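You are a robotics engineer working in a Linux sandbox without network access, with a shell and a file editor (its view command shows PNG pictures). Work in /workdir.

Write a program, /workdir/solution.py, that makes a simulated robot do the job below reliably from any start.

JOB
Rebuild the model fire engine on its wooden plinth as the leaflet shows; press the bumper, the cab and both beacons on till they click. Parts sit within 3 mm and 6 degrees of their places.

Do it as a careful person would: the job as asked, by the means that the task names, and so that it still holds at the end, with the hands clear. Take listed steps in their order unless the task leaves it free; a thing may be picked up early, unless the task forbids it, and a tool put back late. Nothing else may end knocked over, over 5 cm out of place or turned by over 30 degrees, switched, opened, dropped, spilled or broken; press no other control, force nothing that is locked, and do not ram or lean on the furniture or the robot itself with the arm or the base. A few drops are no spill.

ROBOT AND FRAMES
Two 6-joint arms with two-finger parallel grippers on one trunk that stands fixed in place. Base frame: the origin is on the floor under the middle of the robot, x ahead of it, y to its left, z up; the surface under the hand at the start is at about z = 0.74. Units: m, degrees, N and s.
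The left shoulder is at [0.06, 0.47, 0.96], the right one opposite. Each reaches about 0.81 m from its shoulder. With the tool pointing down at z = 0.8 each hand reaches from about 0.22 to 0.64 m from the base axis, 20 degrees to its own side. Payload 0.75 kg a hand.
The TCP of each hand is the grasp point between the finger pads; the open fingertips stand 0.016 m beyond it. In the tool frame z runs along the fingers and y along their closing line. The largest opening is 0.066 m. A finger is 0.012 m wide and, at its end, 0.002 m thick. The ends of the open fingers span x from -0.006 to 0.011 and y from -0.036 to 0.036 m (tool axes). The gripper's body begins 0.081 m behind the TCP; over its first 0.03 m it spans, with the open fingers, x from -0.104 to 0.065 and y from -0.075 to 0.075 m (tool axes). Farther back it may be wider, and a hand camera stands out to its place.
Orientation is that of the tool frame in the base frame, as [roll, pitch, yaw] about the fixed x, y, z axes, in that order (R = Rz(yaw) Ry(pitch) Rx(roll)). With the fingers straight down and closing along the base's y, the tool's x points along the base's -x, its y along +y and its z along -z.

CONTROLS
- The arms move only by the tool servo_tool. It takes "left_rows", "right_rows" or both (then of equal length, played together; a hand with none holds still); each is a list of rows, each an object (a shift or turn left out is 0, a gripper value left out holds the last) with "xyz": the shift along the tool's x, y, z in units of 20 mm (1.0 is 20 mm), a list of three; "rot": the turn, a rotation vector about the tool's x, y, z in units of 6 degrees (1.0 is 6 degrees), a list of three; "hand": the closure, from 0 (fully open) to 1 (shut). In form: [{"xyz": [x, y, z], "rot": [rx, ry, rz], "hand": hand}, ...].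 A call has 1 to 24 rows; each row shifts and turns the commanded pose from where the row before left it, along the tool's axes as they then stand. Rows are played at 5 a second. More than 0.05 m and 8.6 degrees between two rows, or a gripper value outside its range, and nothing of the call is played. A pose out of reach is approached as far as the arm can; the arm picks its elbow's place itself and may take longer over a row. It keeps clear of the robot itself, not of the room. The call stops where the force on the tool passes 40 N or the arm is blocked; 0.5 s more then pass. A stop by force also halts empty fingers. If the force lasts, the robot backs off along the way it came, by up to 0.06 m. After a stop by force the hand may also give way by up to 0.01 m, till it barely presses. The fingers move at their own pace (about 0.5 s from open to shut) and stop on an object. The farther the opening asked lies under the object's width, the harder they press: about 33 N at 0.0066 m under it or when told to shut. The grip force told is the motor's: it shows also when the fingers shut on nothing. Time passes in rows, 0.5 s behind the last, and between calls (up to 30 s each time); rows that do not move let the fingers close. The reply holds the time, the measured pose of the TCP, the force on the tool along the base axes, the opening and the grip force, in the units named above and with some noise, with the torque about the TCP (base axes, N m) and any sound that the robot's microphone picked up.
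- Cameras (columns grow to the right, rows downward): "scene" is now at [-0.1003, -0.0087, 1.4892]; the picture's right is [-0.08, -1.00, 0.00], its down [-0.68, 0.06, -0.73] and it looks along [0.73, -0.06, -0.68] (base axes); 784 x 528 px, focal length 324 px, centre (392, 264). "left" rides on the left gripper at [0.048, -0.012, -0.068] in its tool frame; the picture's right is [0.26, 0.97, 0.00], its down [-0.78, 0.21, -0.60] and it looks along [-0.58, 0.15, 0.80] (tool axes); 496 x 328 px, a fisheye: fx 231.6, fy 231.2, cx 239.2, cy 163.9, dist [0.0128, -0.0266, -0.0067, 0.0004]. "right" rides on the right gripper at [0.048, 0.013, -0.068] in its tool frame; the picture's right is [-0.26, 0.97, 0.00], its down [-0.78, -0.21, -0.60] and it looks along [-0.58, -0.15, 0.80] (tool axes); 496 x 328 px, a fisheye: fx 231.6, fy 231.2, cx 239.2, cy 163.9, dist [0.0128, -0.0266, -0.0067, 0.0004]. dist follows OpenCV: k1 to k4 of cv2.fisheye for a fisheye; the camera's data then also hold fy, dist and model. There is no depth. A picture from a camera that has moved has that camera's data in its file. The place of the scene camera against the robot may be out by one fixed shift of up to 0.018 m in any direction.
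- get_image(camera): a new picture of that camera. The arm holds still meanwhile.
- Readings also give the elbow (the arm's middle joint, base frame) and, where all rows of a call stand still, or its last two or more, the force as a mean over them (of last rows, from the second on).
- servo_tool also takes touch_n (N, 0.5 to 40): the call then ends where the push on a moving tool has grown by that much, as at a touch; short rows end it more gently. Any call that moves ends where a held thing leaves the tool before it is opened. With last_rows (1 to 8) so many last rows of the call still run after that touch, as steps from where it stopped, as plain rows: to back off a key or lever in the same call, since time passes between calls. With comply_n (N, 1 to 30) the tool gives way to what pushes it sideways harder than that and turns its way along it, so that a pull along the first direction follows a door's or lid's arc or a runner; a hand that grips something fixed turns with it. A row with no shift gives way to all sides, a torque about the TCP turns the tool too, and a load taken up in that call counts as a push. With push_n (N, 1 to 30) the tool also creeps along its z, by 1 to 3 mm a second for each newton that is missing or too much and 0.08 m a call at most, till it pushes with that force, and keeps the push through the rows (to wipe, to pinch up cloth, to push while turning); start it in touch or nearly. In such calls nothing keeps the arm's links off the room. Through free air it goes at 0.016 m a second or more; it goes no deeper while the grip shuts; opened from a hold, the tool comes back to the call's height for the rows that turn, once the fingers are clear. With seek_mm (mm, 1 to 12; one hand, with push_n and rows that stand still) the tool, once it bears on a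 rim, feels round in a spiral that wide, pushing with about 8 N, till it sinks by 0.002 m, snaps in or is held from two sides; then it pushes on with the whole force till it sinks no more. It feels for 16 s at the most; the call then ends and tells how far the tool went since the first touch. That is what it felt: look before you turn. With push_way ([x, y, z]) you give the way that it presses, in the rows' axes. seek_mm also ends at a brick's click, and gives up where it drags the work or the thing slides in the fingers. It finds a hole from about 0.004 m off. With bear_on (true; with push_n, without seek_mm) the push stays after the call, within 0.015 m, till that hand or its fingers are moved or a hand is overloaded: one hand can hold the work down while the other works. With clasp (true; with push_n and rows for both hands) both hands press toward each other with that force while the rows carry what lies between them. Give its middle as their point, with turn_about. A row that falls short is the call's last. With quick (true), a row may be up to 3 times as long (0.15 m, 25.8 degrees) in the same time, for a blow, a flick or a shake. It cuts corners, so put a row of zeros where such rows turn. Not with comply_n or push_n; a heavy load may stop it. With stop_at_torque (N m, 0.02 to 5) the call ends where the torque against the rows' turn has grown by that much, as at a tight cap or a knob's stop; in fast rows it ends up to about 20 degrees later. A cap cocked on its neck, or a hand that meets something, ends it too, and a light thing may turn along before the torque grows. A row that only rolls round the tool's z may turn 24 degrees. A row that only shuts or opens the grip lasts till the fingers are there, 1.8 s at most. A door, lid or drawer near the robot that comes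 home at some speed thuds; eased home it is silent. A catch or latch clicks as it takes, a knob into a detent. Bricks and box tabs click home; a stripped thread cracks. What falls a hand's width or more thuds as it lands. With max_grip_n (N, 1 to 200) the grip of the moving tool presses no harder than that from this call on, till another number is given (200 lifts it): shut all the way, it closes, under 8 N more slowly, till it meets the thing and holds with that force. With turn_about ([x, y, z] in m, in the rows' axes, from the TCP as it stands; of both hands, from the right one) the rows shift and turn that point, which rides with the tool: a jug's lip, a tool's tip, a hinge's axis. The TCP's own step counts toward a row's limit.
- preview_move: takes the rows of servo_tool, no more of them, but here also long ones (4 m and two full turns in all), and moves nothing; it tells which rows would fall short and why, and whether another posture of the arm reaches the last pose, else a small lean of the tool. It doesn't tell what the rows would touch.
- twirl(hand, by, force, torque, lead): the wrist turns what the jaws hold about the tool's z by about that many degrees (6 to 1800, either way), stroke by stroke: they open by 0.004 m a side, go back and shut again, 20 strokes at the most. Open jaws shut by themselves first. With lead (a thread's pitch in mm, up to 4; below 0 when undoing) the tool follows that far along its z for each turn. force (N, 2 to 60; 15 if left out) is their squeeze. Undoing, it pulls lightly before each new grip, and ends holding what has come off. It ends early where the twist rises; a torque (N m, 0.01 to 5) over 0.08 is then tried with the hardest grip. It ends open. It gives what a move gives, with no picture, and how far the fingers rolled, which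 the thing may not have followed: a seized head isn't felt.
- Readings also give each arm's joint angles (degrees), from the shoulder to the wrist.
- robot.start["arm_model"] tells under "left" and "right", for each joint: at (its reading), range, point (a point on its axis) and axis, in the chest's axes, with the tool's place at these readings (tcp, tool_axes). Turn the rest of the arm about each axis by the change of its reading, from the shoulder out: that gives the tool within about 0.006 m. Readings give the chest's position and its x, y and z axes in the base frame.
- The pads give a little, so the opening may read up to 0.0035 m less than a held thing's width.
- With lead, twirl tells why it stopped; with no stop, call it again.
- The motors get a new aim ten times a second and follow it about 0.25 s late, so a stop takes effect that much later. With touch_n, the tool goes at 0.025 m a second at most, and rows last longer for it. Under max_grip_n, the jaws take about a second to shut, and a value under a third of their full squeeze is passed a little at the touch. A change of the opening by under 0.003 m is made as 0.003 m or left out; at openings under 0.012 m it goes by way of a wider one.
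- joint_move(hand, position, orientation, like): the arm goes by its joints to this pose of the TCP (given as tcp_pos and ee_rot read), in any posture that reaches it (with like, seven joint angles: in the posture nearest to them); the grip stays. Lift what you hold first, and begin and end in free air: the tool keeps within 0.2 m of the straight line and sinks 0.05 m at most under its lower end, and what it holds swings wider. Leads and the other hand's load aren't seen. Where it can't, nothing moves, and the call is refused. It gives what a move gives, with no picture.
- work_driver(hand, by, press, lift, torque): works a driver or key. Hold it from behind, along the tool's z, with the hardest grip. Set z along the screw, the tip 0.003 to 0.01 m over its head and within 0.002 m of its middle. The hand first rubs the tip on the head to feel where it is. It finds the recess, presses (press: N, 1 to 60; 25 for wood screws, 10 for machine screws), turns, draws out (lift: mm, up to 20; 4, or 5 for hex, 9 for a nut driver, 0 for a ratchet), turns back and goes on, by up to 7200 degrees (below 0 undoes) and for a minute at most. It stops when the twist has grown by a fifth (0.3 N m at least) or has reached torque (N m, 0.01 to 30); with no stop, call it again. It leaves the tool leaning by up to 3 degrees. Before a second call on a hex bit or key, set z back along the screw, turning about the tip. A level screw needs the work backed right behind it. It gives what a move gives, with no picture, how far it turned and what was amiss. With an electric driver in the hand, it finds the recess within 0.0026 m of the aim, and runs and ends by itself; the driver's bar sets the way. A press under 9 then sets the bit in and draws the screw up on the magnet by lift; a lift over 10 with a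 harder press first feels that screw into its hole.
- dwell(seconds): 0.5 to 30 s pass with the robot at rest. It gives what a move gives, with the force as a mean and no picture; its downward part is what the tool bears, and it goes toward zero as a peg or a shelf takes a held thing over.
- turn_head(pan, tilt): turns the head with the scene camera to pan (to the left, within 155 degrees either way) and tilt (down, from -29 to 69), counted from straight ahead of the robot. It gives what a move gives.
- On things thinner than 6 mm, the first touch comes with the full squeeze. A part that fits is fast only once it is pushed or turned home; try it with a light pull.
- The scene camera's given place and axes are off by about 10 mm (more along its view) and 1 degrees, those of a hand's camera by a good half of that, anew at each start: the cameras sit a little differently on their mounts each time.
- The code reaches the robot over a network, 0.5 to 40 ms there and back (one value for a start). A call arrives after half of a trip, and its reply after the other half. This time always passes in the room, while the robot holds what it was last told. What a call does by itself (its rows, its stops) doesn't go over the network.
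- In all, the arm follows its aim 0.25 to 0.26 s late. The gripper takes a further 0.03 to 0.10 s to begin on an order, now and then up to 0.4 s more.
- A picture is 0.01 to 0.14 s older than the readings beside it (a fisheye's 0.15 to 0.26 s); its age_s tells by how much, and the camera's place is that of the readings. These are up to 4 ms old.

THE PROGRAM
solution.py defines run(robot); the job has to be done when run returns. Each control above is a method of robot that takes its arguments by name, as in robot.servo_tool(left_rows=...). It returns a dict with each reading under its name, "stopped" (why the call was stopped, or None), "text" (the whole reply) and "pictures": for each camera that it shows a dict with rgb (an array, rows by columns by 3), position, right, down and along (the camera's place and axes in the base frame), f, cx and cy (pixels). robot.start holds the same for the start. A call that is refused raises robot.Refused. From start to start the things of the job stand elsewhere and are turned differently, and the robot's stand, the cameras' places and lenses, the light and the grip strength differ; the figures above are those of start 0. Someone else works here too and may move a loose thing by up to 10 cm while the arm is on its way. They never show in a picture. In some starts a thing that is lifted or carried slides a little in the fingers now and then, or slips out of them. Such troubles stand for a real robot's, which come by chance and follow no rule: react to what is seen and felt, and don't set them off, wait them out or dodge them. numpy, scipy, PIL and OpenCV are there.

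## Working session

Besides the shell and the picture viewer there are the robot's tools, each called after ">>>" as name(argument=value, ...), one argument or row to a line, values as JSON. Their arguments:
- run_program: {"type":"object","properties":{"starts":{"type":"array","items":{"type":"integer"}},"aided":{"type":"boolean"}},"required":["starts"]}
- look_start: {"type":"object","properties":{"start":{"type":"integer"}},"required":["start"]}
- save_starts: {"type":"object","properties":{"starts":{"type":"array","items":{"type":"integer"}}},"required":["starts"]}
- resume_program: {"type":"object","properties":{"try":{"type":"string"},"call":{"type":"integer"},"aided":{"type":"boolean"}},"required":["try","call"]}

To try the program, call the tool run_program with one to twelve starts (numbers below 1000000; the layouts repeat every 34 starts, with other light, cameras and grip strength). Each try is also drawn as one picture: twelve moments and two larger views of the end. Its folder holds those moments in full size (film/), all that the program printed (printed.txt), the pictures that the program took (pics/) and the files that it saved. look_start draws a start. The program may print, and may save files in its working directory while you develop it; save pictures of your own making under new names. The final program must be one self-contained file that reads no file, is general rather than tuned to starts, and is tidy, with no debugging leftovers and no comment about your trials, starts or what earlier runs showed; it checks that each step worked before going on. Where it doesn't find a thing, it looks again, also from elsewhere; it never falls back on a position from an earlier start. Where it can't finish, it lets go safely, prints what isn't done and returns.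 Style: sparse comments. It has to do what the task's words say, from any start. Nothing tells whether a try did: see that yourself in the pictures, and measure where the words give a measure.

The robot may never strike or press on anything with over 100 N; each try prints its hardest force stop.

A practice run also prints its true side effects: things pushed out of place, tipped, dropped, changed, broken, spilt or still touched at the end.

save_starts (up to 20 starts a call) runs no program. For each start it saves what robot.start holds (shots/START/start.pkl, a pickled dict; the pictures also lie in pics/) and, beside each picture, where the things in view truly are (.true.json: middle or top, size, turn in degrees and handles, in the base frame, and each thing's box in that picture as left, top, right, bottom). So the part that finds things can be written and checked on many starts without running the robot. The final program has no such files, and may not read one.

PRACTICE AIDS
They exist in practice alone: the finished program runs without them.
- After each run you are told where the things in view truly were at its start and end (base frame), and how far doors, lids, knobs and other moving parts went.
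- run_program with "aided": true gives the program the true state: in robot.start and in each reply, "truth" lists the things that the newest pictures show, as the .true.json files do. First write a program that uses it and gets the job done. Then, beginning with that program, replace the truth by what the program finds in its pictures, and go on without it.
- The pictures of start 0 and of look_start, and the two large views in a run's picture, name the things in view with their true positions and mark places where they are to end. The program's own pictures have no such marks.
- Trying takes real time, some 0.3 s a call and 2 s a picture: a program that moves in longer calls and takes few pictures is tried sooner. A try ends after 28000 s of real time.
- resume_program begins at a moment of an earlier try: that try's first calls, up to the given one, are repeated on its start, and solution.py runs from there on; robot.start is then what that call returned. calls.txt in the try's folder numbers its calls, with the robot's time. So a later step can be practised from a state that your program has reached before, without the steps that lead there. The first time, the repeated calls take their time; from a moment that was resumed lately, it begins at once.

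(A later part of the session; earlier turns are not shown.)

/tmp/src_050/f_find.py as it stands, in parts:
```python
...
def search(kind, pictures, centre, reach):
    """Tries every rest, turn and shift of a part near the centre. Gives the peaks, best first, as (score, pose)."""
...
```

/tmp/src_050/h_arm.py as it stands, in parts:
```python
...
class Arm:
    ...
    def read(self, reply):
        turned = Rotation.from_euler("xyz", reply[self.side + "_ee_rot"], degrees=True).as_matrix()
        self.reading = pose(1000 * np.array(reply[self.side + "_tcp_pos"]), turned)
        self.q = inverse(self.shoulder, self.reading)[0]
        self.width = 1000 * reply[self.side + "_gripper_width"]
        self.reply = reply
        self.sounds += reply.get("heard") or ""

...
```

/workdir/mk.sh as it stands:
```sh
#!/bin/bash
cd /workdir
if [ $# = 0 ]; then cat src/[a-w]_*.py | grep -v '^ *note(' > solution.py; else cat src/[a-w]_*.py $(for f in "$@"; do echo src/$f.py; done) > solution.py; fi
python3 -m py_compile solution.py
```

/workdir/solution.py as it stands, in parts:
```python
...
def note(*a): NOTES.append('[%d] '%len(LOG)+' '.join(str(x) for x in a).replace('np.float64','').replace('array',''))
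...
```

>>> run_program(
  starts=[365,399,433,341,375,334],
  aided=true,
)

```text
start 365: the program crashed; ended at 676 s after 471 calls; force stops 0; side effects: none; picture: runs/055_start365/film.png
truly, at the start (base frame, m): fire engine chassis middle [0.504, -0.144, 0.784], turned -91.0 degrees; headlight panel middle [0.597, 0.2, 0.757], turned 133.0 degrees; brass bell middle [0.478, 0.171, 0.756], turned -22.0 degrees; siren middle [0.477, 0.075, 0.758], turned 154.0 degrees; cab interior middle [0.311, 0.139, 0.765], turned -46.0 degrees; engine cover middle [0.356, 0.065, 0.761], turned 34.0 degrees; tool locker middle [0.581, -0.483, 0.755], turned -22.0 degrees; yellow ladder middle [0.549, -0.395, 0.755], turned 14.0 degrees; boom cradle middle [0.392, -0.013, 0.767], turned 174.0 degrees; boom turret middle [0.439, -0.545, 0.764], turned -31.0 degrees; main boom middle [0.394, -0.147, 0.758], turned -89.0 degrees; basket boom middle [0.338, -0.143, 0.754], turned -100.0 degrees; rescue basket middle [0.33, -0.319, 0.76], turned 141.0 degrees; front bumper middle [0.596, 0.114, 0.756], turned -140.0 degrees; fire engine cab middle [0.503, 0.265, 0.778], turned 175.0 degrees; amber beacon middle [0.362, 0.285, 0.755], turned -67.0 degrees
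truly, at the end (base frame, m): fire engine chassis middle [0.504, -0.145, 0.784], turned -91.0 degrees; headlight panel middle [0.508, 0.013, 0.8], turned -90.0 degrees; brass bell middle [0.537, 0.018, 0.799], turned 178.0 degrees; siren middle [0.478, 0.019, 0.8], turned -91.0 degrees; cab interior middle [0.311, 0.139, 0.765], turned -46.0 degrees; engine cover middle [0.356, 0.065, 0.761], turned 34.0 degrees; tool locker middle [0.581, -0.483, 0.755], turned -22.0 degrees; yellow ladder middle [0.549, -0.395, 0.755], turned 14.0 degrees; boom cradle middle [0.392, -0.013, 0.767], turned 174.0 degrees; boom turret middle [0.439, -0.545, 0.764], turned -31.0 degrees; main boom middle [0.394, -0.147, 0.758], turned -89.0 degrees; basket boom middle [0.338, -0.143, 0.754], turned -100.0 degrees; rescue basket middle [0.33, -0.319, 0.76], turned 141.0 degrees; front bumper middle [0.508, 0.019, 0.788], turned -91.0 degrees; fire engine cab middle [0.503, 0.265, 0.778], turned 175.0 degrees; amber beacon middle [0.432, 0.073, 0.755], turned -143.0 degrees
Stopped: stop. Not done: interior, cab, left beacon, right beacon, engine cover, cradle, ladder, locker, turret, main boom, basket boom, basket.
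built 4 calls 471 pictures 67 troubles []
Traceback (most recent call last):
  File "solution.py", line 3010, in run
    raise RuntimeError('partial test build')
RuntimeError: partial test build

start 399: the program crashed; ended at 616 s after 431 calls; force stops 0; side effects: none; picture: runs/055_start399/film.png
truly, at the start (base frame, m): fire engine chassis middle [0.504, -0.144, 0.784], turned -91.0 degrees; headlight panel middle [0.597, 0.2, 0.757], turned 133.0 degrees; brass bell middle [0.478, 0.171, 0.756], turned -22.0 degrees; siren middle [0.477, 0.075, 0.758], turned 154.0 degrees; cab interior middle [0.311, 0.139, 0.765], turned -46.0 degrees; engine cover middle [0.356, 0.065, 0.761], turned 34.0 degrees; tool locker middle [0.581, -0.483, 0.755], turned -22.0 degrees; yellow ladder middle [0.549, -0.395, 0.755], turned 14.0 degrees; boom cradle middle [0.392, -0.013, 0.767], turned 174.0 degrees; boom turret middle [0.439, -0.545, 0.764], turned -31.0 degrees; main boom middle [0.394, -0.147, 0.758], turned -89.0 degrees; basket boom middle [0.338, -0.143, 0.754], turned -100.0 degrees; rescue basket middle [0.33, -0.319, 0.76], turned 141.0 degrees; front bumper middle [0.596, 0.114, 0.756], turned -140.0 degrees; fire engine cab middle [0.503, 0.265, 0.778], turned 175.0 degrees; amber beacon middle [0.362, 0.285, 0.755], turned -67.0 degrees
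truly, at the end (base frame, m): fire engine chassis middle [0.504, -0.145, 0.784], turned -91.0 degrees; headlight panel middle [0.507, 0.013, 0.8], turned -91.0 degrees; brass bell middle [0.538, 0.018, 0.799], turned -128.0 degrees; siren middle [0.478, 0.019, 0.8], turned -91.0 degrees; cab interior middle [0.311, 0.139, 0.765], turned -46.0 degrees; engine cover middle [0.356, 0.065, 0.761], turned 34.0 degrees; tool locker middle [0.581, -0.483, 0.755], turned -22.0 degrees; yellow ladder middle [0.549, -0.395, 0.755], turned 14.0 degrees; boom cradle middle [0.392, -0.013, 0.767], turned 174.0 degrees; boom turret middle [0.439, -0.545, 0.764], turned -31.0 degrees; main boom middle [0.394, -0.147, 0.758], turned -89.0 degrees; basket boom middle [0.338, -0.143, 0.754], turned -99.0 degrees; rescue basket middle [0.33, -0.319, 0.76], turned 141.0 degrees; front bumper middle [0.508, 0.019, 0.788], turned -91.0 degrees; fire engine cab middle [0.503, 0.265, 0.778], turned 175.0 degrees; amber beacon middle [0.362, 0.285, 0.755], turned -67.0 degrees
Stopped: stop. Not done: interior, cab, left beacon, right beacon, engine cover, cradle, ladder, locker, turret, main boom, basket boom, basket.
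built 4 calls 431 pictures 65 troubles []
Traceback (most recent call last):
  File "solution.py", line 3010, in run
    raise RuntimeError('partial test build')
RuntimeError: partial test build

start 433: the program crashed; ended at 679 s after 532 calls; force stops 0; side effects: none; picture: runs/055_start433/film.png
truly, at the start (base frame, m): fire engine chassis middle [0.504, -0.144, 0.784], turned -91.0 degrees; headlight panel middle [0.597, 0.2, 0.757], turned 133.0 degrees; brass bell middle [0.478, 0.171, 0.756], turned -22.0 degrees; siren middle [0.477, 0.075, 0.758], turned 154.0 degrees; cab interior middle [0.311, 0.139, 0.765], turned -46.0 degrees; engine cover middle [0.356, 0.065, 0.761], turned 34.0 degrees; tool locker middle [0.581, -0.483, 0.755], turned -22.0 degrees; yellow ladder middle [0.549, -0.395, 0.755], turned 14.0 degrees; boom cradle middle [0.392, -0.013, 0.767], turned 174.0 degrees; boom turret middle [0.439, -0.545, 0.764], turned -31.0 degrees; main boom middle [0.394, -0.147, 0.758], turned -89.0 degrees; basket boom middle [0.338, -0.143, 0.754], turned -100.0 degrees; rescue basket middle [0.33, -0.319, 0.76], turned 141.0 degrees; front bumper middle [0.596, 0.114, 0.756], turned -140.0 degrees; fire engine cab middle [0.503, 0.265, 0.778], turned 175.0 degrees; amber beacon middle [0.362, 0.285, 0.755], turned -67.0 degrees
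truly, at the end (base frame, m): fire engine chassis middle [0.505, -0.145, 0.784], turned -91.0 degrees; headlight panel middle [0.508, 0.013, 0.8], turned -91.0 degrees; brass bell middle [0.538, 0.018, 0.799], turned -134.0 degrees; siren middle [0.478, 0.019, 0.8], turned -91.0 degrees; cab interior middle [0.311, 0.139, 0.765], turned -46.0 degrees; engine cover middle [0.357, 0.065, 0.761], turned 34.0 degrees; tool locker middle [0.581, -0.483, 0.755], turned -22.0 degrees; yellow ladder middle [0.549, -0.395, 0.755], turned 14.0 degrees; boom cradle middle [0.392, -0.013, 0.767], turned 174.0 degrees; boom turret middle [0.439, -0.545, 0.764], turned -31.0 degrees; main boom middle [0.394, -0.147, 0.758], turned -89.0 degrees; basket boom middle [0.339, -0.143, 0.754], turned -99.0 degrees; rescue basket middle [0.33, -0.319, 0.76], turned 141.0 degrees; front bumper middle [0.508, 0.019, 0.788], turned -91.0 degrees; fire engine cab middle [0.503, 0.265, 0.778], turned 175.0 degrees; amber beacon middle [0.432, 0.073, 0.755], turned -143.0 degrees
Stopped: stop. Not done: interior, cab, left beacon, right beacon, engine cover, cradle, ladder, locker, turret, main boom, basket boom, basket.
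built 4 calls 532 pictures 68 troubles []
Traceback (most recent call last):
  File "solution.py", line 3010, in run
    raise RuntimeError('partial test build')
RuntimeError: partial test build

start 341: the program crashed; ended at 805 s after 544 calls; force stops 0; side effects: none; picture: runs/055_start341/film.png
truly, at the start (base frame, m): fire engine chassis middle [0.59, -0.062, 0.784], turned -90.0 degrees; headlight panel middle [0.737, 0.249, 0.749], turned -99.0 degrees; brass bell middle [0.585, 0.207, 0.756], turned 18.0 degrees; cab interior middle [0.633, 0.35, 0.765], turned 143.0 degrees; engine cover middle [0.502, 0.245, 0.761], turned 149.0 degrees; tool locker middle [0.674, -0.367, 0.755], turned 16.0 degrees; yellow ladder middle [0.586, -0.421, 0.755], turned 71.0 degrees; boom cradle middle [0.437, -0.353, 0.767], turned -115.0 degrees; boom turret middle [0.441, -0.266, 0.764], turned 26.0 degrees; main boom middle [0.488, 0.074, 0.758], turned -103.0 degrees; basket boom middle [0.378, -0.16, 0.754], turned 89.0 degrees; rescue basket middle [0.468, -0.488, 0.76], turned -122.0 degrees; front bumper middle [0.654, 0.269, 0.756], turned -51.0 degrees; fire engine cab middle [0.426, 0.351, 0.778], turned 26.0 degrees; amber beacon middle [0.375, 0.233, 0.755], turned -53.0 degrees; amber beacon middle [0.398, 0.184, 0.755], turned -127.0 degrees
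truly, at the end (base frame, m): fire engine chassis middle [0.581, -0.036, 0.784], turned -89.0 degrees; headlight panel middle [0.579, 0.122, 0.8], turned -89.0 degrees; brass bell middle [0.609, 0.128, 0.799], turned 30.0 degrees; siren middle [0.549, 0.127, 0.8], turned -91.0 degrees; cab interior middle [0.632, 0.35, 0.765], turned 143.0 degrees; engine cover middle [0.502, 0.245, 0.761], turned 149.0 degrees; tool locker middle [0.674, -0.367, 0.755], turned 16.0 degrees; yellow ladder middle [0.586, -0.421, 0.755], turned 71.0 degrees; boom cradle middle [0.437, -0.353, 0.767], turned -115.0 degrees; boom turret middle [0.441, -0.266, 0.764], turned 26.0 degrees; main boom middle [0.488, 0.074, 0.758], turned -103.0 degrees; basket boom middle [0.378, -0.16, 0.754], turned 89.0 degrees; rescue basket middle [0.468, -0.488, 0.76], turned -122.0 degrees; front bumper middle [0.579, 0.128, 0.788], turned -89.0 degrees; fire engine cab middle [0.425, 0.351, 0.778], turned 26.0 degrees
Stopped: stop. Not done: interior, cab, left beacon, right beacon, engine cover, cradle, ladder, locker, turret, main boom, basket boom, basket.
built 4 calls 544 pictures 83 troubles [' bumper things have been moved']
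Traceback (most recent call last):
  File "solution.py", line 3010, in run
    raise RuntimeError('partial test build')
RuntimeError: partial test build

start 375: the program crashed; ended at 854 s after 580 calls; force stops 0; side effects: none; picture: runs/055_start375/film.png
truly, at the start (base frame, m): fire engine chassis middle [0.59, -0.062, 0.784], turned -90.0 degrees; headlight panel middle [0.737, 0.249, 0.749], turned -99.0 degrees; cab interior middle [0.632, 0.35, 0.765], turned 143.0 degrees; engine cover middle [0.502, 0.246, 0.761], turned 149.0 degrees; tool locker middle [0.674, -0.366, 0.755], turned 16.0 degrees; yellow ladder middle [0.586, -0.421, 0.755], turned 71.0 degrees; boom cradle middle [0.437, -0.353, 0.767], turned -115.0 degrees; boom turret middle [0.441, -0.266, 0.764], turned 26.0 degrees; main boom middle [0.488, 0.074, 0.758], turned -103.0 degrees; basket boom middle [0.378, -0.16, 0.754], turned 89.0 degrees; rescue basket middle [0.468, -0.488, 0.76], turned -122.0 degrees; front bumper middle [0.654, 0.27, 0.756], turned -51.0 degrees; fire engine cab middle [0.425, 0.351, 0.778], turned 26.0 degrees; amber beacon middle [0.375, 0.233, 0.755], turned -53.0 degrees; amber beacon middle [0.398, 0.184, 0.755], turned -127.0 degrees; green work board middle [0.518, -0.061, 0.744], turned -90.0 degrees
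truly, at the end (base frame, m): fire engine chassis middle [0.581, -0.036, 0.784], turned -89.0 degrees; headlight panel middle [0.578, 0.121, 0.8], turned -88.0 degrees; brass bell middle [0.608, 0.127, 0.799], turned 28.0 degrees; siren middle [0.549, 0.126, 0.8], turned -87.0 degrees; cab interior middle [0.632, 0.35, 0.765], turned 143.0 degrees; engine cover middle [0.502, 0.246, 0.761], turned 149.0 degrees; tool locker middle [0.674, -0.366, 0.755], turned 16.0 degrees; yellow ladder middle [0.586, -0.421, 0.755], turned 71.0 degrees; boom cradle middle [0.437, -0.353, 0.767], turned -115.0 degrees; boom turret middle [0.441, -0.266, 0.764], turned 26.0 degrees; main boom middle [0.488, 0.074, 0.758], turned -103.0 degrees; basket boom middle [0.378, -0.16, 0.754], turned 89.0 degrees; rescue basket middle [0.468, -0.488, 0.76], turned -122.0 degrees; front bumper middle [0.579, 0.128, 0.788], turned -89.0 degrees; fire engine cab middle [0.425, 0.351, 0.778], turned 26.0 degrees
Stopped: stop. Not done: interior, cab, left beacon, right beacon, engine cover, cradle, ladder, locker, turret, main boom, basket boom, basket.
built 4 calls 580 pictures 89 troubles [' bumper things have been moved']
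Traceback (most recent call last):
  File "solution.py", line 3010, in run
    raise RuntimeError('partial test build')
RuntimeError: partial test build

start 334: the program crashed; ended at 1115 s after 753 calls; force stops 0; side effects: none; picture: runs/055_start334/film.png
truly, at the start (base frame, m): fire engine chassis middle [0.55, -0.14, 0.784], turned -91.0 degrees; headlight panel middle [0.572, 0.08, 0.757], turned -103.0 degrees; siren middle [0.631, 0.246, 0.758], turned -148.0 degrees; cab interior middle [0.375, 0.122, 0.765], turned -82.0 degrees; engine cover middle [0.355, 0.199, 0.761], turned 72.0 degrees; tool locker middle [0.714, -0.373, 0.747], turned -173.0 degrees; yellow ladder middle [0.605, -0.486, 0.755], turned -88.0 degrees; boom cradle middle [0.356, -0.438, 0.767], turned 102.0 degrees; boom turret middle [0.407, -0.385, 0.764], turned -75.0 degrees; main boom middle [0.426, -0.095, 0.758], turned -78.0 degrees; basket boom middle [0.37, -0.151, 0.754], turned -90.0 degrees; rescue basket middle [0.359, -0.294, 0.76], turned 86.0 degrees; front bumper middle [0.604, 0.149, 0.756], turned 5.0 degrees; fire engine cab middle [0.468, 0.164, 0.778], turned -124.0 degrees; amber beacon middle [0.468, 0.289, 0.755], turned -64.0 degrees; amber beacon middle [0.334, -0.185, 0.755], turned -150.0 degrees
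truly, at the end (base frame, m): fire engine chassis middle [0.52, -0.156, 0.784], turned -83.0 degrees; headlight panel middle [0.5, 0.0, 0.8], turned -83.0 degrees; brass bell middle [0.53, 0.009, 0.799], turned 10.0 degrees; siren middle [0.471, 0.002, 0.8], turned -83.0 degrees; cab interior middle [0.375, 0.121, 0.765], turned -82.0 degrees; engine cover middle [0.355, 0.199, 0.761], turned 72.0 degrees; tool locker middle [0.714, -0.373, 0.747], turned -173.0 degrees; yellow ladder middle [0.605, -0.486, 0.755], turned -88.0 degrees; boom cradle middle [0.356, -0.438, 0.767], turned 102.0 degrees; boom turret middle [0.407, -0.385, 0.764], turned -75.0 degrees; main boom middle [0.426, -0.095, 0.758], turned -78.0 degrees; basket boom middle [0.37, -0.151, 0.754], turned -90.0 degrees; rescue basket middle [0.359, -0.294, 0.76], turned 86.0 degrees; front bumper middle [0.5, 0.007, 0.788], turned -83.0 degrees; fire engine cab middle [0.468, 0.164, 0.778], turned -124.0 degrees; amber beacon middle [0.334, -0.185, 0.755], turned -150.0 degrees
Stopped: stop. Not done: interior, cab, left beacon, right beacon, engine cover, cradle, ladder, locker, turret, main boom, basket boom, basket.
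built 4 calls 753 pictures 102 troubles [' bell the bell slipped out', ' bell the grip on the bell missed']
Traceback (most recent call last):
  File "solution.py", line 3010, in run
    raise RuntimeError('partial test build')
RuntimeError: partial test build
```

```bash
cd /workdir; cat /tmp/plans_out.txt; for d in runs/053*; do echo == $d; grep -n -E "DRAG|dragged|refit|TROUBLE|PECK|RESULT|PLAN bell|Traceback" $d/notes.txt | cut -c1-220; done
```

```text
== runs/053_start331grep: runs/053_start331/notes.txt: No such file or directory
```

```bash
cd /workdir; ./mk.sh; python3 /tmp/lint.py | tail -5; (timeout 400 ./py plans.py /tmp/p.pkl bell > /tmp/plans_out.txt 2>&1 &) ; for d in runs/055*; do echo == $d; grep -n -E "DRAG|dragged|refit|TROUBLE|PECK|RESULT bell|PLAN bell|Traceback|cpu" $d/notes.txt | cut -c1-200; done
```

```text
attr never read []
Counter({110: 119, 120: 6})
== runs/055_start334
17:[130] DRAG right [-60.   0.  42.] [[ 0.03 -0.97 -0.26]
24:[154]    dragged -3.94 5.71 -0.01 -0.01 0.01 -0.17 57.0 [11.0, 13.4, -6.1]
26:[160]    refit -3.91 6.19 -0.01 -0.01 0.00 -0.35 1
28:[163]    refit -4.05 6.20 -0.01 -0.01 -0.00 -0.40 2
30:[167]    refit -4.08 6.17 -0.01 -0.00 -0.00 -0.37 3
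60:[249]    PECK [0. 0.] 0.5 room 1.0 3.0 5.9 1.9614516016449821 21.8 [ 0.    0.5  -0.87] 0.49626606748246227
105:[338]    PECK [0. 0.] 0.5 room 6.3 8.7 11.0 3.972366816612403 7.0 [-0.    0.51 -0.86] -0.5068833033514742
145:[404]    PECK [0. 0.] 0.5 room 3.2 3.3 3.4 1.939790676425761 13.4 [ 0.    0.49 -0.87] 0.4877331862698825
162:[432] PLAN bell left cost 12.4 width 10.6 opening 32.0 [155.78 324.48   8.35] -> [-120.  180.    0.] False [ 0.37 -0.34 -0.87]
178:[478] PLAN bell right cost 6.2 width 10.6 opening 32.0 [-120.79  179.24    8.35] -> [ 49.34 149.23  41.89] True [-0.06  0.5  -0.87]
191:[513]    PECK [0. 0.] 3.5 room 1.4 2.2 2.6 2.03501472601227 9.299999999999999 [-0.19  0.47 -0.86] -0.5083704662285731
215:[538] TROUBLE bell the bell slipped out
224:[553] PLAN bell left cost 4.8 width 10.6 opening 18.6 [ 85.59 198.24   6.28] -> False False [ 0.25 -0.43 -0.87]
231:[569] TROUBLE bell the grip on the bell missed
238:[583] PLAN bell left cost 7.1 width 10.6 opening 32.0 [ 89.67 198.21   6.28] -> False False [ 0.27 -0.42 -0.87]
258:[638] PLAN bell left cost 10.6 width 10.6 opening 32.0 [ 79.75 382.2    8.36] -> [-120.  180.    0.] False [ 0.12 -0.04 -0.99]
274:[680] PLAN bell right cost 6.1 width 10.6 opening 32.0 [-120.27  180.59    8.35] -> [ 49.32 149.71  41.86] True [ 0.05  0.5  -0.87]
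287:[710]    PECK [0. 0.] 2.5 room 1.0 1.7 2.4 1.90996539802821 11.2 [-0.21  0.46 -0.87] -0.5004939920168695
314:[751]    RESULT bell 102 True TRUTH [-0.  -1.6  1.1] yaw 168 tilt 0/0
315:[753] cpu 203 rss 511
== runs/055_start341
21:[142] DRAG left [-163.    0.   29.] [[-0.07 -0.87  0.49]
27:[160]    dragged -7.66 -9.61 -0.01 -0.01 0.01 -0.38 47.9 [10.8, -9.6, -7.6]
29:[166]    refit -7.47 -9.77 -0.01 -0.01 0.01 -0.52 1
31:[170]    refit -7.98 -9.55 -0.01 -0.00 0.00 -0.51 2
33:[174]    refit -7.98 -9.62 -0.01 0.00 -0.00 -0.51 3
40:[177] TROUBLE bumper things have been moved
57:[214]    PECK [0. 0.] 0.5 room 1.1 2.5 5.6 0.7390504755322517 22.0 [-0.    0.38 -0.92] -0.38396190929403456
109:[339]    PECK [0. 0.] 0.5 room 4.8 7.2 9.5 0.8486881605316894 7.0 [-0.    0.39 -0.92] 0.38584689788701004
166:[445]    PECK [0. 0.] 0.5 room 4.6 4.8 5.1 0.38553015583723155 13.6 [-0.    0.27 -0.96] -0.27024439580986387
189:[479] PLAN bell left cost 8.6 width 10.6 opening 32.0 [ 65.34 269.59   8.35] -> [ 90.45 190.21  41.99] True [ 0.5   0.04 -0.87]
201:[500]    PECK [0. 0.] 0.5 room 1.8 2.4 2.4 3.3846813674864347 12.3 [-0.19  0.46 -0.87] -0.5000019089629435
231:[543]    RESULT bell 83 True TRUTH [-0.3  0.1  0.9] yaw 14 tilt 0/0
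232:[544] cpu 128 rss 532
== runs/055_start365
30:[137]    PECK [0. 0.] 0.5 room 2.5 5.2 8.4 2.199886365523148 21.9 [-0.    0.39 -0.92] 0.38661530477190975
81:[252]    PECK [0. 0.] 0.5 room 6.9 8.1 9.8 1.9839320561901808 39.0 [ 0.5  -0.   -0.87] 0.49926389035968805
115:[321]    PECK [0. 0.] 0.5 room 4.0 3.8 3.8 1.1043842010749325 13.6 [-0.    0.38 -0.92] 0.38289238830279565
144:[362] PLAN bell left cost 14.8 width 10.6 opening 32.0 [ 39.23 315.77   8.35] -> [-120.  140.    0.] False [-0. -0. -1.]
159:[396] PLAN bell right cost 10.2 width 10.6 opening 32.0 [-121.72  140.33    8.35] -> [102.62 163.31  41.99] True [-0.39  0.31 -0.87]
172:[429]    PECK [0. 0.] 3.5 room -0.1 1.0 1.6 3.819545821877732 11.1 [-0.19  0.46 -0.87] 0.49322564051470236
198:[469]    RESULT bell 67 True TRUTH [-0.7 -0.1  0.9] yaw -16 tilt 0/0
199:[471] cpu 122 rss 442
== runs/055_start375
18:[143] DRAG left [-163.    0.   29.] [[-0.07 -0.87  0.49]
25:[162]    dragged -8.93 -9.37 -0.01 -0.01 0.01 -0.72 47.9 [18.7, -12.7, -7.6]
27:[168]    refit -7.75 -10.49 -0.01 -0.01 0.01 -0.64 1
29:[172]    refit -7.86 -10.20 -0.01 -0.01 0.00 -0.42 2
31:[176]    refit -7.83 -10.27 -0.01 -0.00 -0.00 -0.42 3
40:[179] TROUBLE bumper things have been moved
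56:[218]    PECK [0. 0.] 0.5 room 1.7 3.7 6.7 0.7229081717304158 22.1 [ 0.    0.39 -0.92] -0.3890206419411941
116:[355]    PECK [0. 0.] 0.5 room 4.2 6.6 8.9 0.8485428986258134 7.0 [ 0.    0.38 -0.92] 0.38381633454446895
173:[482]    PECK [0. 0.] 0.5 room 5.6 6.8 7.1 0.36889667974198365 13.700000000000001 [-0.    0.26 -0.96] -0.26381240094123926
199:[523] PLAN bell left cost 8.6 width 10.6 opening 32.0 [ 65.23 269.47   8.35] -> [ 90.09 189.41  41.98] True [ 0.49  0.12 -0.87]
211:[544]    PECK [0. 0.] 0.5 room 1.7 2.3 2.3 3.392697488737459 12.0 [-0.19  0.46 -0.87] -0.5004884774092527
235:[579]    RESULT bell 89 True TRUTH [-1.  -0.7  1. ] yaw 12 tilt 0/0
236:[580] cpu 135 rss 533
== runs/055_start399
25:[127]    PECK [0. 0.] 0.5 room 2.0 4.2 7.1 2.2244812989021265 22.0 [ 0.    0.38 -0.93] 0.378800012888622
78:[241]    PECK [0. 0.] 0.5 room 7.2 8.5 9.8 2.003664384177131 38.9 [ 0.5  -0.   -0.87] 0.4951010983901695
113:[309]    PECK [0. 0.] 0.5 room 4.9 4.6 4.7 1.0989920999921416 13.6 [-0.    0.39 -0.92] 0.3922769989194343
135:[340] PLAN bell left cost 14.6 width 10.6 opening 32.0 [ 39.25 315.83   8.35] -> [-120.  140.    0.] False [ 0.  0. -1.]
150:[379] PLAN bell right cost 10.2 width 10.6 opening 32.0 [-119.48  139.44    8.35] -> [102.83 163.37  41.97] True [-0.08  0.49 -0.87]
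162:[409]    PECK [0. 0.] 1.5 room 1.5 2.2 2.7 4.049192890608993 11.0 [-0.21  0.47 -0.86] -0.5110365934811149
174:[429]    RESULT bell 65 True TRUTH [-0.1 -1.   1. ] yaw -142 tilt 0/0
175:[431] cpu 110 rss 426
== runs/055_start433
29:[122]    PECK [0. 0.] 0.5 room 1.7 3.3 6.6 2.167104397201315 21.8 [-0.    0.38 -0.92] 0.3805823744775566
55:[152]    PECK [0. 0.] 0.5 room 1.7 3.3 6.6 2.1757244221262275 21.8 [-0.    0.38 -0.92] 0.3806045982078683
73:[174]    PECK [1.3 0. ] 0.5 room 1.7 3.4 6.6 2.1856720978689412 21.8 [-0.    0.38 -0.92] 0.3808291728260082
96:[201]    PECK [-1.3  0. ] 0.5 room 1.6 3.4 6.6 2.201440791468539 21.8 [-0.    0.38 -0.92] 0.38099539205838523
155:[318]    PECK [0. 0.] 0.5 room 6.6 8.3 9.7 2.029921482551537 39.1 [ 0.51  0.   -0.86] 0.5087993738868435
192:[393]    PECK [0. 0.] 0.5 room 3.5 3.4 3.5 1.148230098700122 13.6 [-0.    0.38 -0.93] 0.3767578538380716
217:[427] PLAN bell left cost 13.8 width 10.6 opening 32.0 [ 39.24 315.77   8.35] -> [-120.  140.    0.] False [-0. -0. -1.]
232:[465] PLAN bell right cost 9.4 width 10.6 opening 32.0 [-120.46  139.79    8.35] -> [102.79 163.34  42.19] True [-0.08  0.49 -0.87]
244:[491]    PECK [0. 0.] 0.5 room 1.9 1.9 3.1 4.1939231593840445 11.2 [-0.21  0.46 -0.86] -0.5088516973787185
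270:[531]    RESULT bell 68 True TRUTH [-0.  -1.3  0.8] yaw 32 tilt 0/0
271:[532] cpu 115 rss 429
```

```bash
cd /workdir; sed -n 33,48p runs/055_start341/notes.txt | cut -c1-200; echo; sed -n 178,257p runs/055_start334/notes.txt | cut -c1-190
```

```text
[174]    refit -7.98 -9.62 -0.01 0.00 -0.00 -0.51 3
[174] CKPT bumper
[174] PLAN bumper left cost 6.2 width 22.6 opening 38.6 [134.72 332.7    8.68] -> [ 59.81 190.67  31.04] True [ 0.29  0.24 -0.92]
[177]    locate 44 -0.05 -0.03 0.01 0.00 -0.00 0.15 share 0.76 TRUTH [-0.8 -0.1 -0.4] yaw -0 tilt 0/0
[177]    locate 44 -0.01 0.04 -0.00 -0.00 -0.00 -1.12 share 0.72 TRUTH [-0.8 -0.1 -0.4] yaw -1 tilt 0/0
[177]    likeness 1.59 False
[177]    STRAY [140.4  359.23   5.  ] 94 44
[177] TROUBLE bumper things have been moved
[178] CKPT bumper
[183] find 1 missing [] []
[183]    find took 1 s
[183] PLAN bumper left cost 6.9 width 22.6 opening 38.6 [134.66 332.66   8.69] -> [ 59.81 190.67  31.04] True [ 0.29  0.24 -0.92]
[186]    locate 46 0.06 -0.03 -0.01 0.00 -0.00 0.10 share 0.79 TRUTH [-0.8 -0.  -0.4] yaw -0 tilt 0/0
[186]    locate 46 0.03 -0.12 -0.00 0.00 0.00 0.07 share 0.83 TRUTH [-0.9  0.1 -0.4] yaw -1 tilt 0/0
[186]    likeness 1.60 False
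[194]    settle True 6 [ 6.08 10.93  7.67] -> [ 0.06  0.89 -0.93] [ 0.37 -0.03 -0.19] trim [-0.02 -0.01 -0.09  0.37  0.12  0.11]

[478] PLAN bell right cost 6.2 width 10.6 opening 32.0 [-120.79  179.24    8.35] -> [ 49.34 149.23  41.89] True [-0.06  0.5  -0.87]
[484]    locate 71 -0.02 -0.13 -0.00 -0.00 0.00 0.08 share 0.71 TRUTH [ 1.3 -0.8 -0.1] yaw -6 tilt 0/0
[484]    locate 71 -0.04 -0.11 0.00 -0.00 -0.00 -0.01 share 0.85 TRUTH [ 1.4 -0.7 -0.1] yaw 10 tilt 0/0
[484]    likeness 1.77 False
[492]    settle True 6 [-0.26  3.35  8.39] -> [0.07 0.06 0.45] [-0.01 -0.03  0.2 ] trim [-0.12  0.12 -0.02  0.03 -0.02 -0.21]
[494]    locate 72 -0.01 -0.03 -0.00 -0.00 0.00 0.05 share 0.73 TRUTH [ 1.3 -0.8 -0.1] yaw -6 tilt 0/0
[503]    gripped 9.299999999999999 22.2
[509]    follow 2 match 0.32/0.22 share 0.50/0.37
[509]    held 73 -1.59 -0.05 -0.99 -0.01 0.02 0.01 0.35
[510]    astray 0.7095291065047239 [ 2.39 -0.05  0.48]
[513]    follow 7 match 0.51/0.51 share 0.63/0.44
[513]    in hand 74 -0.56 0.01 -0.06 0.01 0.14 -0.01 width 9.3 TRUTH [ 2.5  0.9 -1.9] yaw 5 tilt 4/0
[513]    watch chassis 0.06 -0.16 -0.00 -0.00 -0.00 0.01
[513]    PECK [0. 0.] 3.5 room 1.4 2.2 2.6 2.03501472601227 9.299999999999999 [-0.19  0.47 -0.86] -0.5083704662285731
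[517]    follow 7 match 0.32/0.32 share 0.52/0.50
[517]    in hand 75 0.05 -0.01 -0.01 0.01 -0.15 -0.00 width 9.3 TRUTH [ 1.8  1.2 -2. ] yaw 4 tilt 4/0
[517]    watch chassis 0.05 -0.04 -0.00 -0.01 -0.00 0.02
[518]    down 8.4 [ 0.06 -0.84  8.58] [-0.13  0.01 -0.29] [-11.6, -13.1, 2.9]
[519]    down 8.4 [0.83 0.2  9.48] [-0.1  -0.2  -0.04] [-9.1, -11.1, 2.8]
[520]    down 8.4 [1.07 1.22 8.79] [ 0.14 -0.3   0.16] [-6.3, -7.6, 2.5]
[521]    down 8.4 [0.53 0.4  8.58] [-0.1  -0.2   0.16] [2.9, 2.8, -0.9]
[522]    down 6.9 [1.18 1.01 7.69] [ 0.16 -0.52  0.31] [0.8, -0.3, 3.9]
[523]    down 6.9 [0.83 0.7  7.98] [-0.09 -0.42  0.21] [-12.8, -15.1, 3.5]
[524]    down 6.9 [0.72 0.92 7.99] [ 0.17 -0.17  0.11] [1.1, 1.6, -4.7]
[525]    down 6.9 [0.95 1.07 7.89] [ 0.29 -0.22  0.06] [14.6, 18.9, -1.8]
[526]    down 6.9 [1.3  1.17 7.7 ] [ 0.35 -0.53 -0.09] [-3.3, -4.7, 4.2]
[527]    down 6.9 [1.06 0.96 7.8 ] [ 0.31 -0.44  0.01] [-3.9, -4.4, 2.7]
[528]    down 6.9 [0.69 0.69 7.89] [ 0.14 -0.3   0.06] [-5.8, -5.1, 3.0]
[529]    down 6.9 [-0.31  0.09  7.98] [-0.08 -0.07  0.01] [-1.8, -1.8, 4.3]
[530]    down 5.4 [-0.31  0.08  7.78] [-0.08 -0.07  0.01] [1.3, 2.3, 8.1]
[531]    down 3.9 [0.73 0.61 7.39] [ 0.19 -0.39  0.16] [6.5, 7.5, 9.6]
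[532]    down 6.9 [0.3  0.37 7.69] [ 0.14 -0.3  -0.14] [-6.2, -7.2, 6.0]
[533]    down 5.4 [0.36 0.55 7.5 ] [ 0.29 -0.22  0.06] [5.2, 5.9, 9.7]
[534]    down 3.9 [0.44 0.79 7.41] [ 0.39 -0.4   0.16] [9.4, 11.8, 9.9]
[535]    down 6.9 [0.1  0.63 7.57] [-0.24  0.07 -0.13] [4.2, 2.9, 8.3]
[536]    down 5.4 [0.18 0.61 7.59] [ 0.21 -0.26  0.01] [14.9, 17.2, -0.6]
[537]    >> servo_tool stopped in row 1 (right hand): the held thing left the tool; the commanded pose is now the measured one []
[538] TROUBLE bell the bell slipped out
[540] CKPT bell
[540] find 0 missing ['bell'] []
[546]    looked at [124. 176.   5.]
[546] find 1 missing [] [('bell', ([ 86., 198.,   6.]), (1.57), (0.24))]
[550] find 2 missing [] [('bell', ([ 86., 198.,   6.]), (1.41), (0.29))]
[553] find 3 missing [] []
[553]    found bell [ 86. 198.   6.] 1.33 0.26 TRUTH [-0.4 -0.3 -0. ] yaw 64 tilt 100/90
[553]    find took 3 s
[553] PLAN bell left cost 4.8 width 10.6 opening 18.6 [ 85.59 198.24   6.28] -> False False [ 0.25 -0.43 -0.87]
[556]    locate 79 0.08 0.03 -0.00 -0.00 -0.00 0.07 share 0.68 TRUTH [-0.5 -0.3 -0. ] yaw 64 tilt 100/90
[556]    locate 79 0.13 -0.99 0.00 0.00 0.00 0.09 share 0.65 TRUTH [-0.6 -0.4 -0. ] yaw 64 tilt 100/90
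[556]    likeness 1.38 False
[561]    locate 80 0.08 0.01 -0.00 -0.00 -0.00 0.02 share 0.65 TRUTH [-0.5 -0.4 -0. ] yaw 64 tilt 100/90
[568]    >> servo_tool stopped in row 2 (left hand): the held thing left the tool; the commanded pose is now the measured one []
[568]    gripped 0.0 0.3
[569] TROUBLE bell the grip on the bell missed
[571] CKPT bell
[576] find 1 missing [] [('bell', ([ 89., 199.,   6.]), (1.5), (0.11))]
[580] find 2 missing [] [('bell', ([ 89., 199.,   6.]), (1.34), (0.16))]
[583] find 3 missing [] []
[583]    found bell [ 90. 198.   6.] 1.31 0.21 TRUTH [-0.5 -0.2 -0. ] yaw 50 tilt 100/90
[583]    find took 3 s
[583] PLAN bell left cost 7.1 width 10.6 opening 32.0 [ 89.67 198.21   6.28] -> False False [ 0.27 -0.42 -0.87]
[586]    locate 84 0.02 0.03 0.00 0.00 0.00 -0.27 share 0.63 TRUTH [-0.5 -0.3 -0. ] yaw 50 tilt 100/90
[586]    locate 84 0.16 -0.73 0.00 0.00 0.00 0.43 share 0.63 TRUTH [-0.6 -0.5 -0. ] yaw 54 tilt 100/90
[586]    likeness 1.39 False
[593]    locate 85 0.00 0.03 0.00 0.00 0.00 -0.00 share 0.62 TRUTH [-0.5 -0.3 -0. ] yaw 50 tilt 100/90
[597]    settle False 3 [-1.36  1.69 -0.06] -> [ 0.05  0.54 -0.6 ] [ 0.11  0.06 -0.1 ] trim [-0.08  0.33 -0.55  0.11  0.38 -0.21]
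[604]    gripped 11.2 20.3
[606]    held 86 -0.44 -0.35 -0.12 -0.20 0.53 -0.51 0.37
[609]    follow 7 match 0.92/0.93 share 0.46/0.43
[609]    in hand 87 -0.13 0.02 -0.21 0.01 0.15 0.02 width 11.2 TRUTH [ 1.  -1.3  0.3] yaw 57 tilt 98/89
[609]    astray 0.7507692567373447 [-0.31 -0.41 -0.27]
[609]    onward ((1.2979432017682202), ([-0.22,  0.  ,  0.97]), ([ 0.37, -0.63, -0.69]))
[613]    follow 7 match 0.22/0.22 share 0.50/0.48
[613]    in hand 88 0.25 0.02 -0.06 0.01 -0.26 0.02 width 11.2 TRUTH [-0.8 -0.8 -1.5] yaw 153 tilt 22/13
[628] CKPT bell
[631] find 1 missing [] [('bell', ([ 80., 379.,   8.]), (1.51), (0.11))]
[635] find 2 missing [] [('bell', ([ 80., 382.,   8.]), (1.45), (0.52))]
[638] find 3 missing [] []
[638]    found bell [ 80. 382.   8.] 1.50 0.59 TRUTH [-0.8 -1.4 -0.1] yaw 96 tilt 0/0
[638]    find took 2 s
```

```bash
cd /workdir; python3 - <<'EOF'
import glob,re
for d in sorted(glob.glob('runs/0[3-5]*/notes.txt')):
    L=open(d).read().split('\n'); cur=None; out=[]
    for l in L:
        if ' PLAN ' in l:
            if cur: out.append(cur)
            cur=None
            if 'PLAN bell' in l and '] True [' in l: cur=[re.search(r'width (\S+)',l).group(1)]
        elif cur is not None:
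            if ' gripped ' in l: cur.append('g%.1f'%float(l.split()[2]))
            elif 'astray' in l: cur.append(l.split('[')[-1][:-1].split()[0])
            elif 'PECK' in l: cur.append('p')
            elif 'TROUBLE' in l: cur.append(l.split('TROUBLE')[1])
            elif 'RESULT bell' in l: cur.append(l.split()[4])
    if cur: out.append(cur)
    if out: print(d[5:17],out)
EOF
cat /tmp/plans_out.txt
```

```text
031_start129 [['11.6', 'g11.2', '-0.31', 'True']]
031_start130 [['11.6', 'g11.2', '-0.44', 'True']]
031_start131 [['11.6', 'g11.2', '-0.79', 'True']]
031_start132 [['11.6', 'g11.3', '-0.11', 'True']]
031_start133 [['11.6', 'g11.7', '0.02', 'True']]
031_start134 [['11.6', 'g12.2', '0.28', 'True']]
032_start135 [['11.6', 'g9.7', '0.02', 'True']]
032_start142 [['11.6', 'g10.9', '0.09', 'True']]
032_start144 [['11.6', 'g11.2', '0.28', 'True']]
032_start146 [['11.6', 'g12.0', '0.79', 'True']]
032_start154 [['11.6', 'g11.9', '-0.37', 'True']]
032_start161 [['11.6', 'g12.0', '-0.46', 'True']]
034_start118 [['11.6', 'g12.0', '0.05', 'True', 'True']]
035_start136 [['11.6', 'g12.1', '0.48', 'True']]
035_start137 [['11.6', 'g12.2', '-0.65', ' bell the bell slipped out'], ['11.6', 'g11.0', '0.49', 'True']]
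035_start139 [['11.6', 'g12.1', '-2.31', 'True']]
035_start158 [['11.6', 'g11.2', '0.18', 'True']]
035_start159 [['11.6', 'g11.0', '-0.99', 'True']]
036_start138 [['11.6', 'g11.2', '0.53', 'True']]
037_start141 [['11.6', 'g11.5', '1.23', 'True']]
037_start143 [['11.6', 'g11.5', '-0.17', 'True']]
037_start145 [['11.6', 'g11.2', '1.92', ' bell the bell slipped out']]
037_start173 [['11.6', 'g11.2', '0.65', 'True']]
037_start174 [['11.6', 'g11.3', '1.05', 'True']]
037_start186 [['11.6', 'g12.0', '-0.36', 'True']]
038_start150 [['11.6', 'g11.8', '-0.2', ' bell the bell slipped out'], ['11.6', 'g11.2', '0.5', 'True']]
039_start151 [['11.6', 'g11.9', '0.4', 'True']]
039_start179 [['11.6', 'g11.2', '-0.89', 'True']]
039_start181 [['11.6', 'g10.1', '-1.32', 'True']]
039_start182 [['11.6', 'g9.3', '0.38', 'True']]
039_start183 [['11.6', 'g11.9', '-0.16', 'True']]
039_start184 [['11.6', 'g12.0', '1.4', 'True']]
040_start153 [['11.6', 'g9.7', '-0.2', 'True']]
040_start155 [['11.6', 'g9.4', '0.72', " bell the bell doesn't find its pins"], ['11.6', 'g11.2', '0.68', 'True']]
040_start156 [['11.6', 'g11.1', '0.72', 'True']]
040_start157 [['11.6', 'g9.2', '-2.12', 'True']]
040_start160 [['11.6', 'g11.1', '-0.95', 'True']]
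040_start162 [['11.6', 'g9.1', '-0.02', 'True']]
041_start163 [['11.6', 'g11.2', '0.04', ' bell the bell slipped out'], ['11.6', 'g10.4', '0.7', 'True']]
041_start164 [['11.6', 'g11.8', '-0.74', 'True']]
041_start165 [['11.6', 'g9.3', '1.08', 'True']]
041_start166 [['11.6', 'g11.7', '0.4', 'True']]
041_start168 [['11.6', 'g11.8', '1.11', 'True']]
042_start200 [['11.6', 'g11.3', '0.4', 'True']]
042_start202 [['11.6', 'g12.1', '0.37', 'False', " bell the bell doesn't sit"], ['11.6', 'g11.6', '1.45', 'True']]
042_start203 [['11.6', 'g9.4', '0.74', 'True']]
042_start204 [['11.6', 'g12.0', '0.2', 'True']]
042_start205 [['11.6', " bell the bell isn't where it was"], ['11.6', 'g11.6', '0.9', 'True']]
043_start206 [['10.6', 'g9.4', '-0.22', 'True']]
043_start207 [['10.6', 'g9.7', '0.5', 'True']]
043_start208 [['10.6', 'g10.9', '0.72', ' bell the bell slipped out'], ['10.6', 'g9.7', '-0.14', 'False', " bell the bell doesn't sit", ' bell no hand gets at the bell', ' bell no hand gets at the bell', ' bell no hand gets at the bell', ' bell no hand gets at the bell', ' bell no hand gets at the bell', ' bell no hand gets at the bell', ' bell no hand gets at the bell', ' bell no hand gets at the bell', ' bell no hand gets at the bell', ' bell no hand gets at the bell', ' bell no hand gets at the bell']]
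043_start209 [['10.6', 'g9.7', '2.65', 'False', " bell the bell doesn't sit"], ['10.6', 'g9.7', '1.19', 'False', " bell the bell doesn't sit"], ['10.6', 'g9.7', '-2.14', 'True']]
043_start211 [['10.6', 'g9.7', '-1.18', 'True']]
044_start209 [['10.6', 'g9.7', '-0.75', 'True']]
044_start210 [['10.6', 'g9.9', '-0.51', 'True']]
044_start212 [['10.6', 'g9.2', '0.16', 'True']]
044_start213 [['10.6', 'g10.9', '1.19', 'True']]
044_start214 [['10.6', 'g9.2', '-0.07', 'True']]
044_start215 [['10.6', 'g9.7', '-0.03', 'True']]
045_start216 [['10.6', 'g9.3', '0.53', 'True']]
045_start217 [['10.6', 'g9.6', '0.24', 'True']]
045_start218 [['10.6', 'g9.1', '-0.01', 'True']]
045_start219 [['10.6', 'g9.2', '-0.02', 'True']]
045_start220 [['10.6', 'g9.1', '-0.61', 'True']]
045_start221 [['10.6', 'g9.5', '0.68', 'True']]
046_start222 [['10.6', 'g9.7', '-0.04', 'True']]
046_start223 [['10.6', 'g9.6', '0.4', 'True']]
046_start224 [['10.6', 'g9.5', '-0.36', 'True']]
046_start225 [['10.6', 'g9.3', '1.37', 'True']]
046_start226 [['10.6', 'g9.4', '-0.79', 'True']]
046_start227 [['10.6', 'g9.6', '-0.93', 'True']]
048_start229 [['10.6', 'g11.8', '-0.25', 'True']]
049_start229 [['10.6', 'g10.8', '0.99', ' bell the bell slipped out', ' bell no hand gets at the bell']]
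049_start239 [['10.6', 'g9.5', '1.03', ' bell the bell slipped out'], ['10.6', 'g11.1', '-0.4', 'True']]
049_start242 [['10.6', 'g9.6', '0.26', 'True']]
049_start247 [['10.6', 'g9.9', '1.92', 'True']]
055_start334 [['10.6', 'g9.3', '2.39', 'p', ' bell the bell slipped out'], ['10.6', 'g11.2', '-1.02', 'p', 'True']]
055_start341 [['10.6', 'g12.3', '-1.33', 'p', 'True']]
055_start365 [['10.6', 'g11.1', '1.09', 'p', 'True']]
055_start375 [['10.6', 'g12.0', '-1.23', 'p', 'True']]
055_start399 [['10.6', 'g11.0', '0.35', 'p', 'True']]
055_start433 [['10.6', 'g11.2', '1.06', 'p', 'True']]
```

```bash
cd /workdir; for d in runs/0[3-5]*; do echo $(tail -1 $d/calls.txt | awk '{print $2}') $d $(head -c 90 $d/printed.txt | head -1); done | sort -n | tail -12; sleep 20; cat /tmp/plans_out.txt; uptime
```

```text
2272.2 runs/041_start165 built 16 calls 1786 pictures 233 troubles [" headlight panel the panel isn't where it was"
2319.1 runs/052_start311
2340.1 runs/041_start166 Stopped: the cab is nowhere to be seen. Not done: cab, left beacon, right beacon, engine c
2380.9 runs/044_start209 built 16 calls 1865 pictures 228 troubles [' bumper the grip on the bumper missed']
2389.0 runs/040_start155 built 16 calls 1950 pictures 215 troubles [' headlight panel things have been moved', " be
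2426.5 runs/035_start139 built 16 calls 1563 pictures 203 troubles []
2508.4 runs/035_start137 built 16 calls 1748 pictures 202 troubles [' bumper things have been moved', ' bell the be
2585.7 runs/041_start168 Stopped: the locker is nowhere to be seen. Not done: locker, turret, main boom, basket boo
2657.4 runs/037_start174 built 16 calls 2564 pictures 258 troubles [' headlight panel things have been moved', ' lo
4606.8 runs/043_start209 built 16 calls 3398 pictures 446 troubles [' bumper the grip on the bumper missed', ' bump
5606.1 runs/041_start164 Stopped: the main boom won't go on. Not done: main boom, basket boom, basket.
8057.0 runs/052_start331 Stopped: the bell is nowhere to be seen. Not done: bell, interior, cab, left beacon, right
bell 0 l 2.4 314 1.6 2.6 15 0 9.7 14| 1 l 21.7 649 0.1 2.4 38 0 9.7 17| 2 l 2.0 280 1.6 2.6 15 0 9.7 14| 3 l 1.0 218 2.4 2.8 7 0 9.7 6| 4 l 8.1 636 0.3 2.5 23 0 9.7 16| 5 r 0.0 14 2.7 4.0 0 0 9.7 1| 6 l 2.0 280 1.6 2.6 15 0 9.7 14| 7 l 1.9 314 1.6 2.6 15 0 9.7 10| 8 l 2.2 358 1.6 2.6 15 0 9.7 12| 9 l 11.3 400 1.7 3.3 30 0 9.7 15| 10 l 2.0 350 1.6 2.6 15 0 9.7 15| 11 l 4.0 320 1.8 3.9 22 0 9.7 10| 12 l 1.1 206 2.0 3.5 15 0 9.7 8| 13 l 1.9 216 1.6 2.6 15 0 9.7 7| 14 l 1.5 186 1.6 2.6 15 0 9.7 7| 15 l 1.1 176 2.0 3.5 15 0 9.7 5| 16 l 2.3 298 1.6 2.6 15 0 9.7 10| 17 l 1.9 230 1.6 2.6 15 0 9.7 9| 18 l 1.7 262 1.6 2.6 15 0 9.7 10| 19 l 1.3 240 2.0 2.4 7 0 9.7 9| 20 l 1.5 182 1.6 2.6 15 0 9.7 9| 21 l 2.0 244 1.6 2.6 15 0 9.7 11| 22 l 1.8 138 1.6 2.6 15 0 9.7 9| 23 ll 5.6 468 1.1 3.2 22 0 9.7 30| 24 l 2.0 314 1.6 2.6 15 0 9.7 12| 25 lr 8.8 864 1.4 2.8 30 0 9.7 29| 26 l 1.3 226 2.0 3.5 15 0 9.7 8| 27 rl 2.1 508 1.6 2.6 15 0 9.7 23| 28 r 19.9 830 -0.2 1.6 45 0 9.7 12| 29 l 2.0 286 1.6 2.6 15 0 9.7 9| 30 l 2.0 258 1.6 2.6 15 0 9.7 11| 31 rl 2.1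 452 1.6 2.6 15 0 9.7 14| 32 l 2.1 280 1.6 2.6 15 0 9.7 7| 33 l 2.0 308 1.6 2.6 15 0 9.7 11
 15:16:59 up 22:30,  0 users,  load average: 0.28, 1.06, 1.25tail: cannot open 'runs/041_start167/calls.txt' for reading: No such file or directory
```

```bash
cd /workdir; ./mk.sh; grep -c "note(" solution.py; grep -n -E "open\(|pickle|truth" solution.py; cp solution.py /tmp/solution_056.py; cp -r src /tmp/src_056
```

```text
0
775:# Arm kinematics, and how far the readings are from the truth
```

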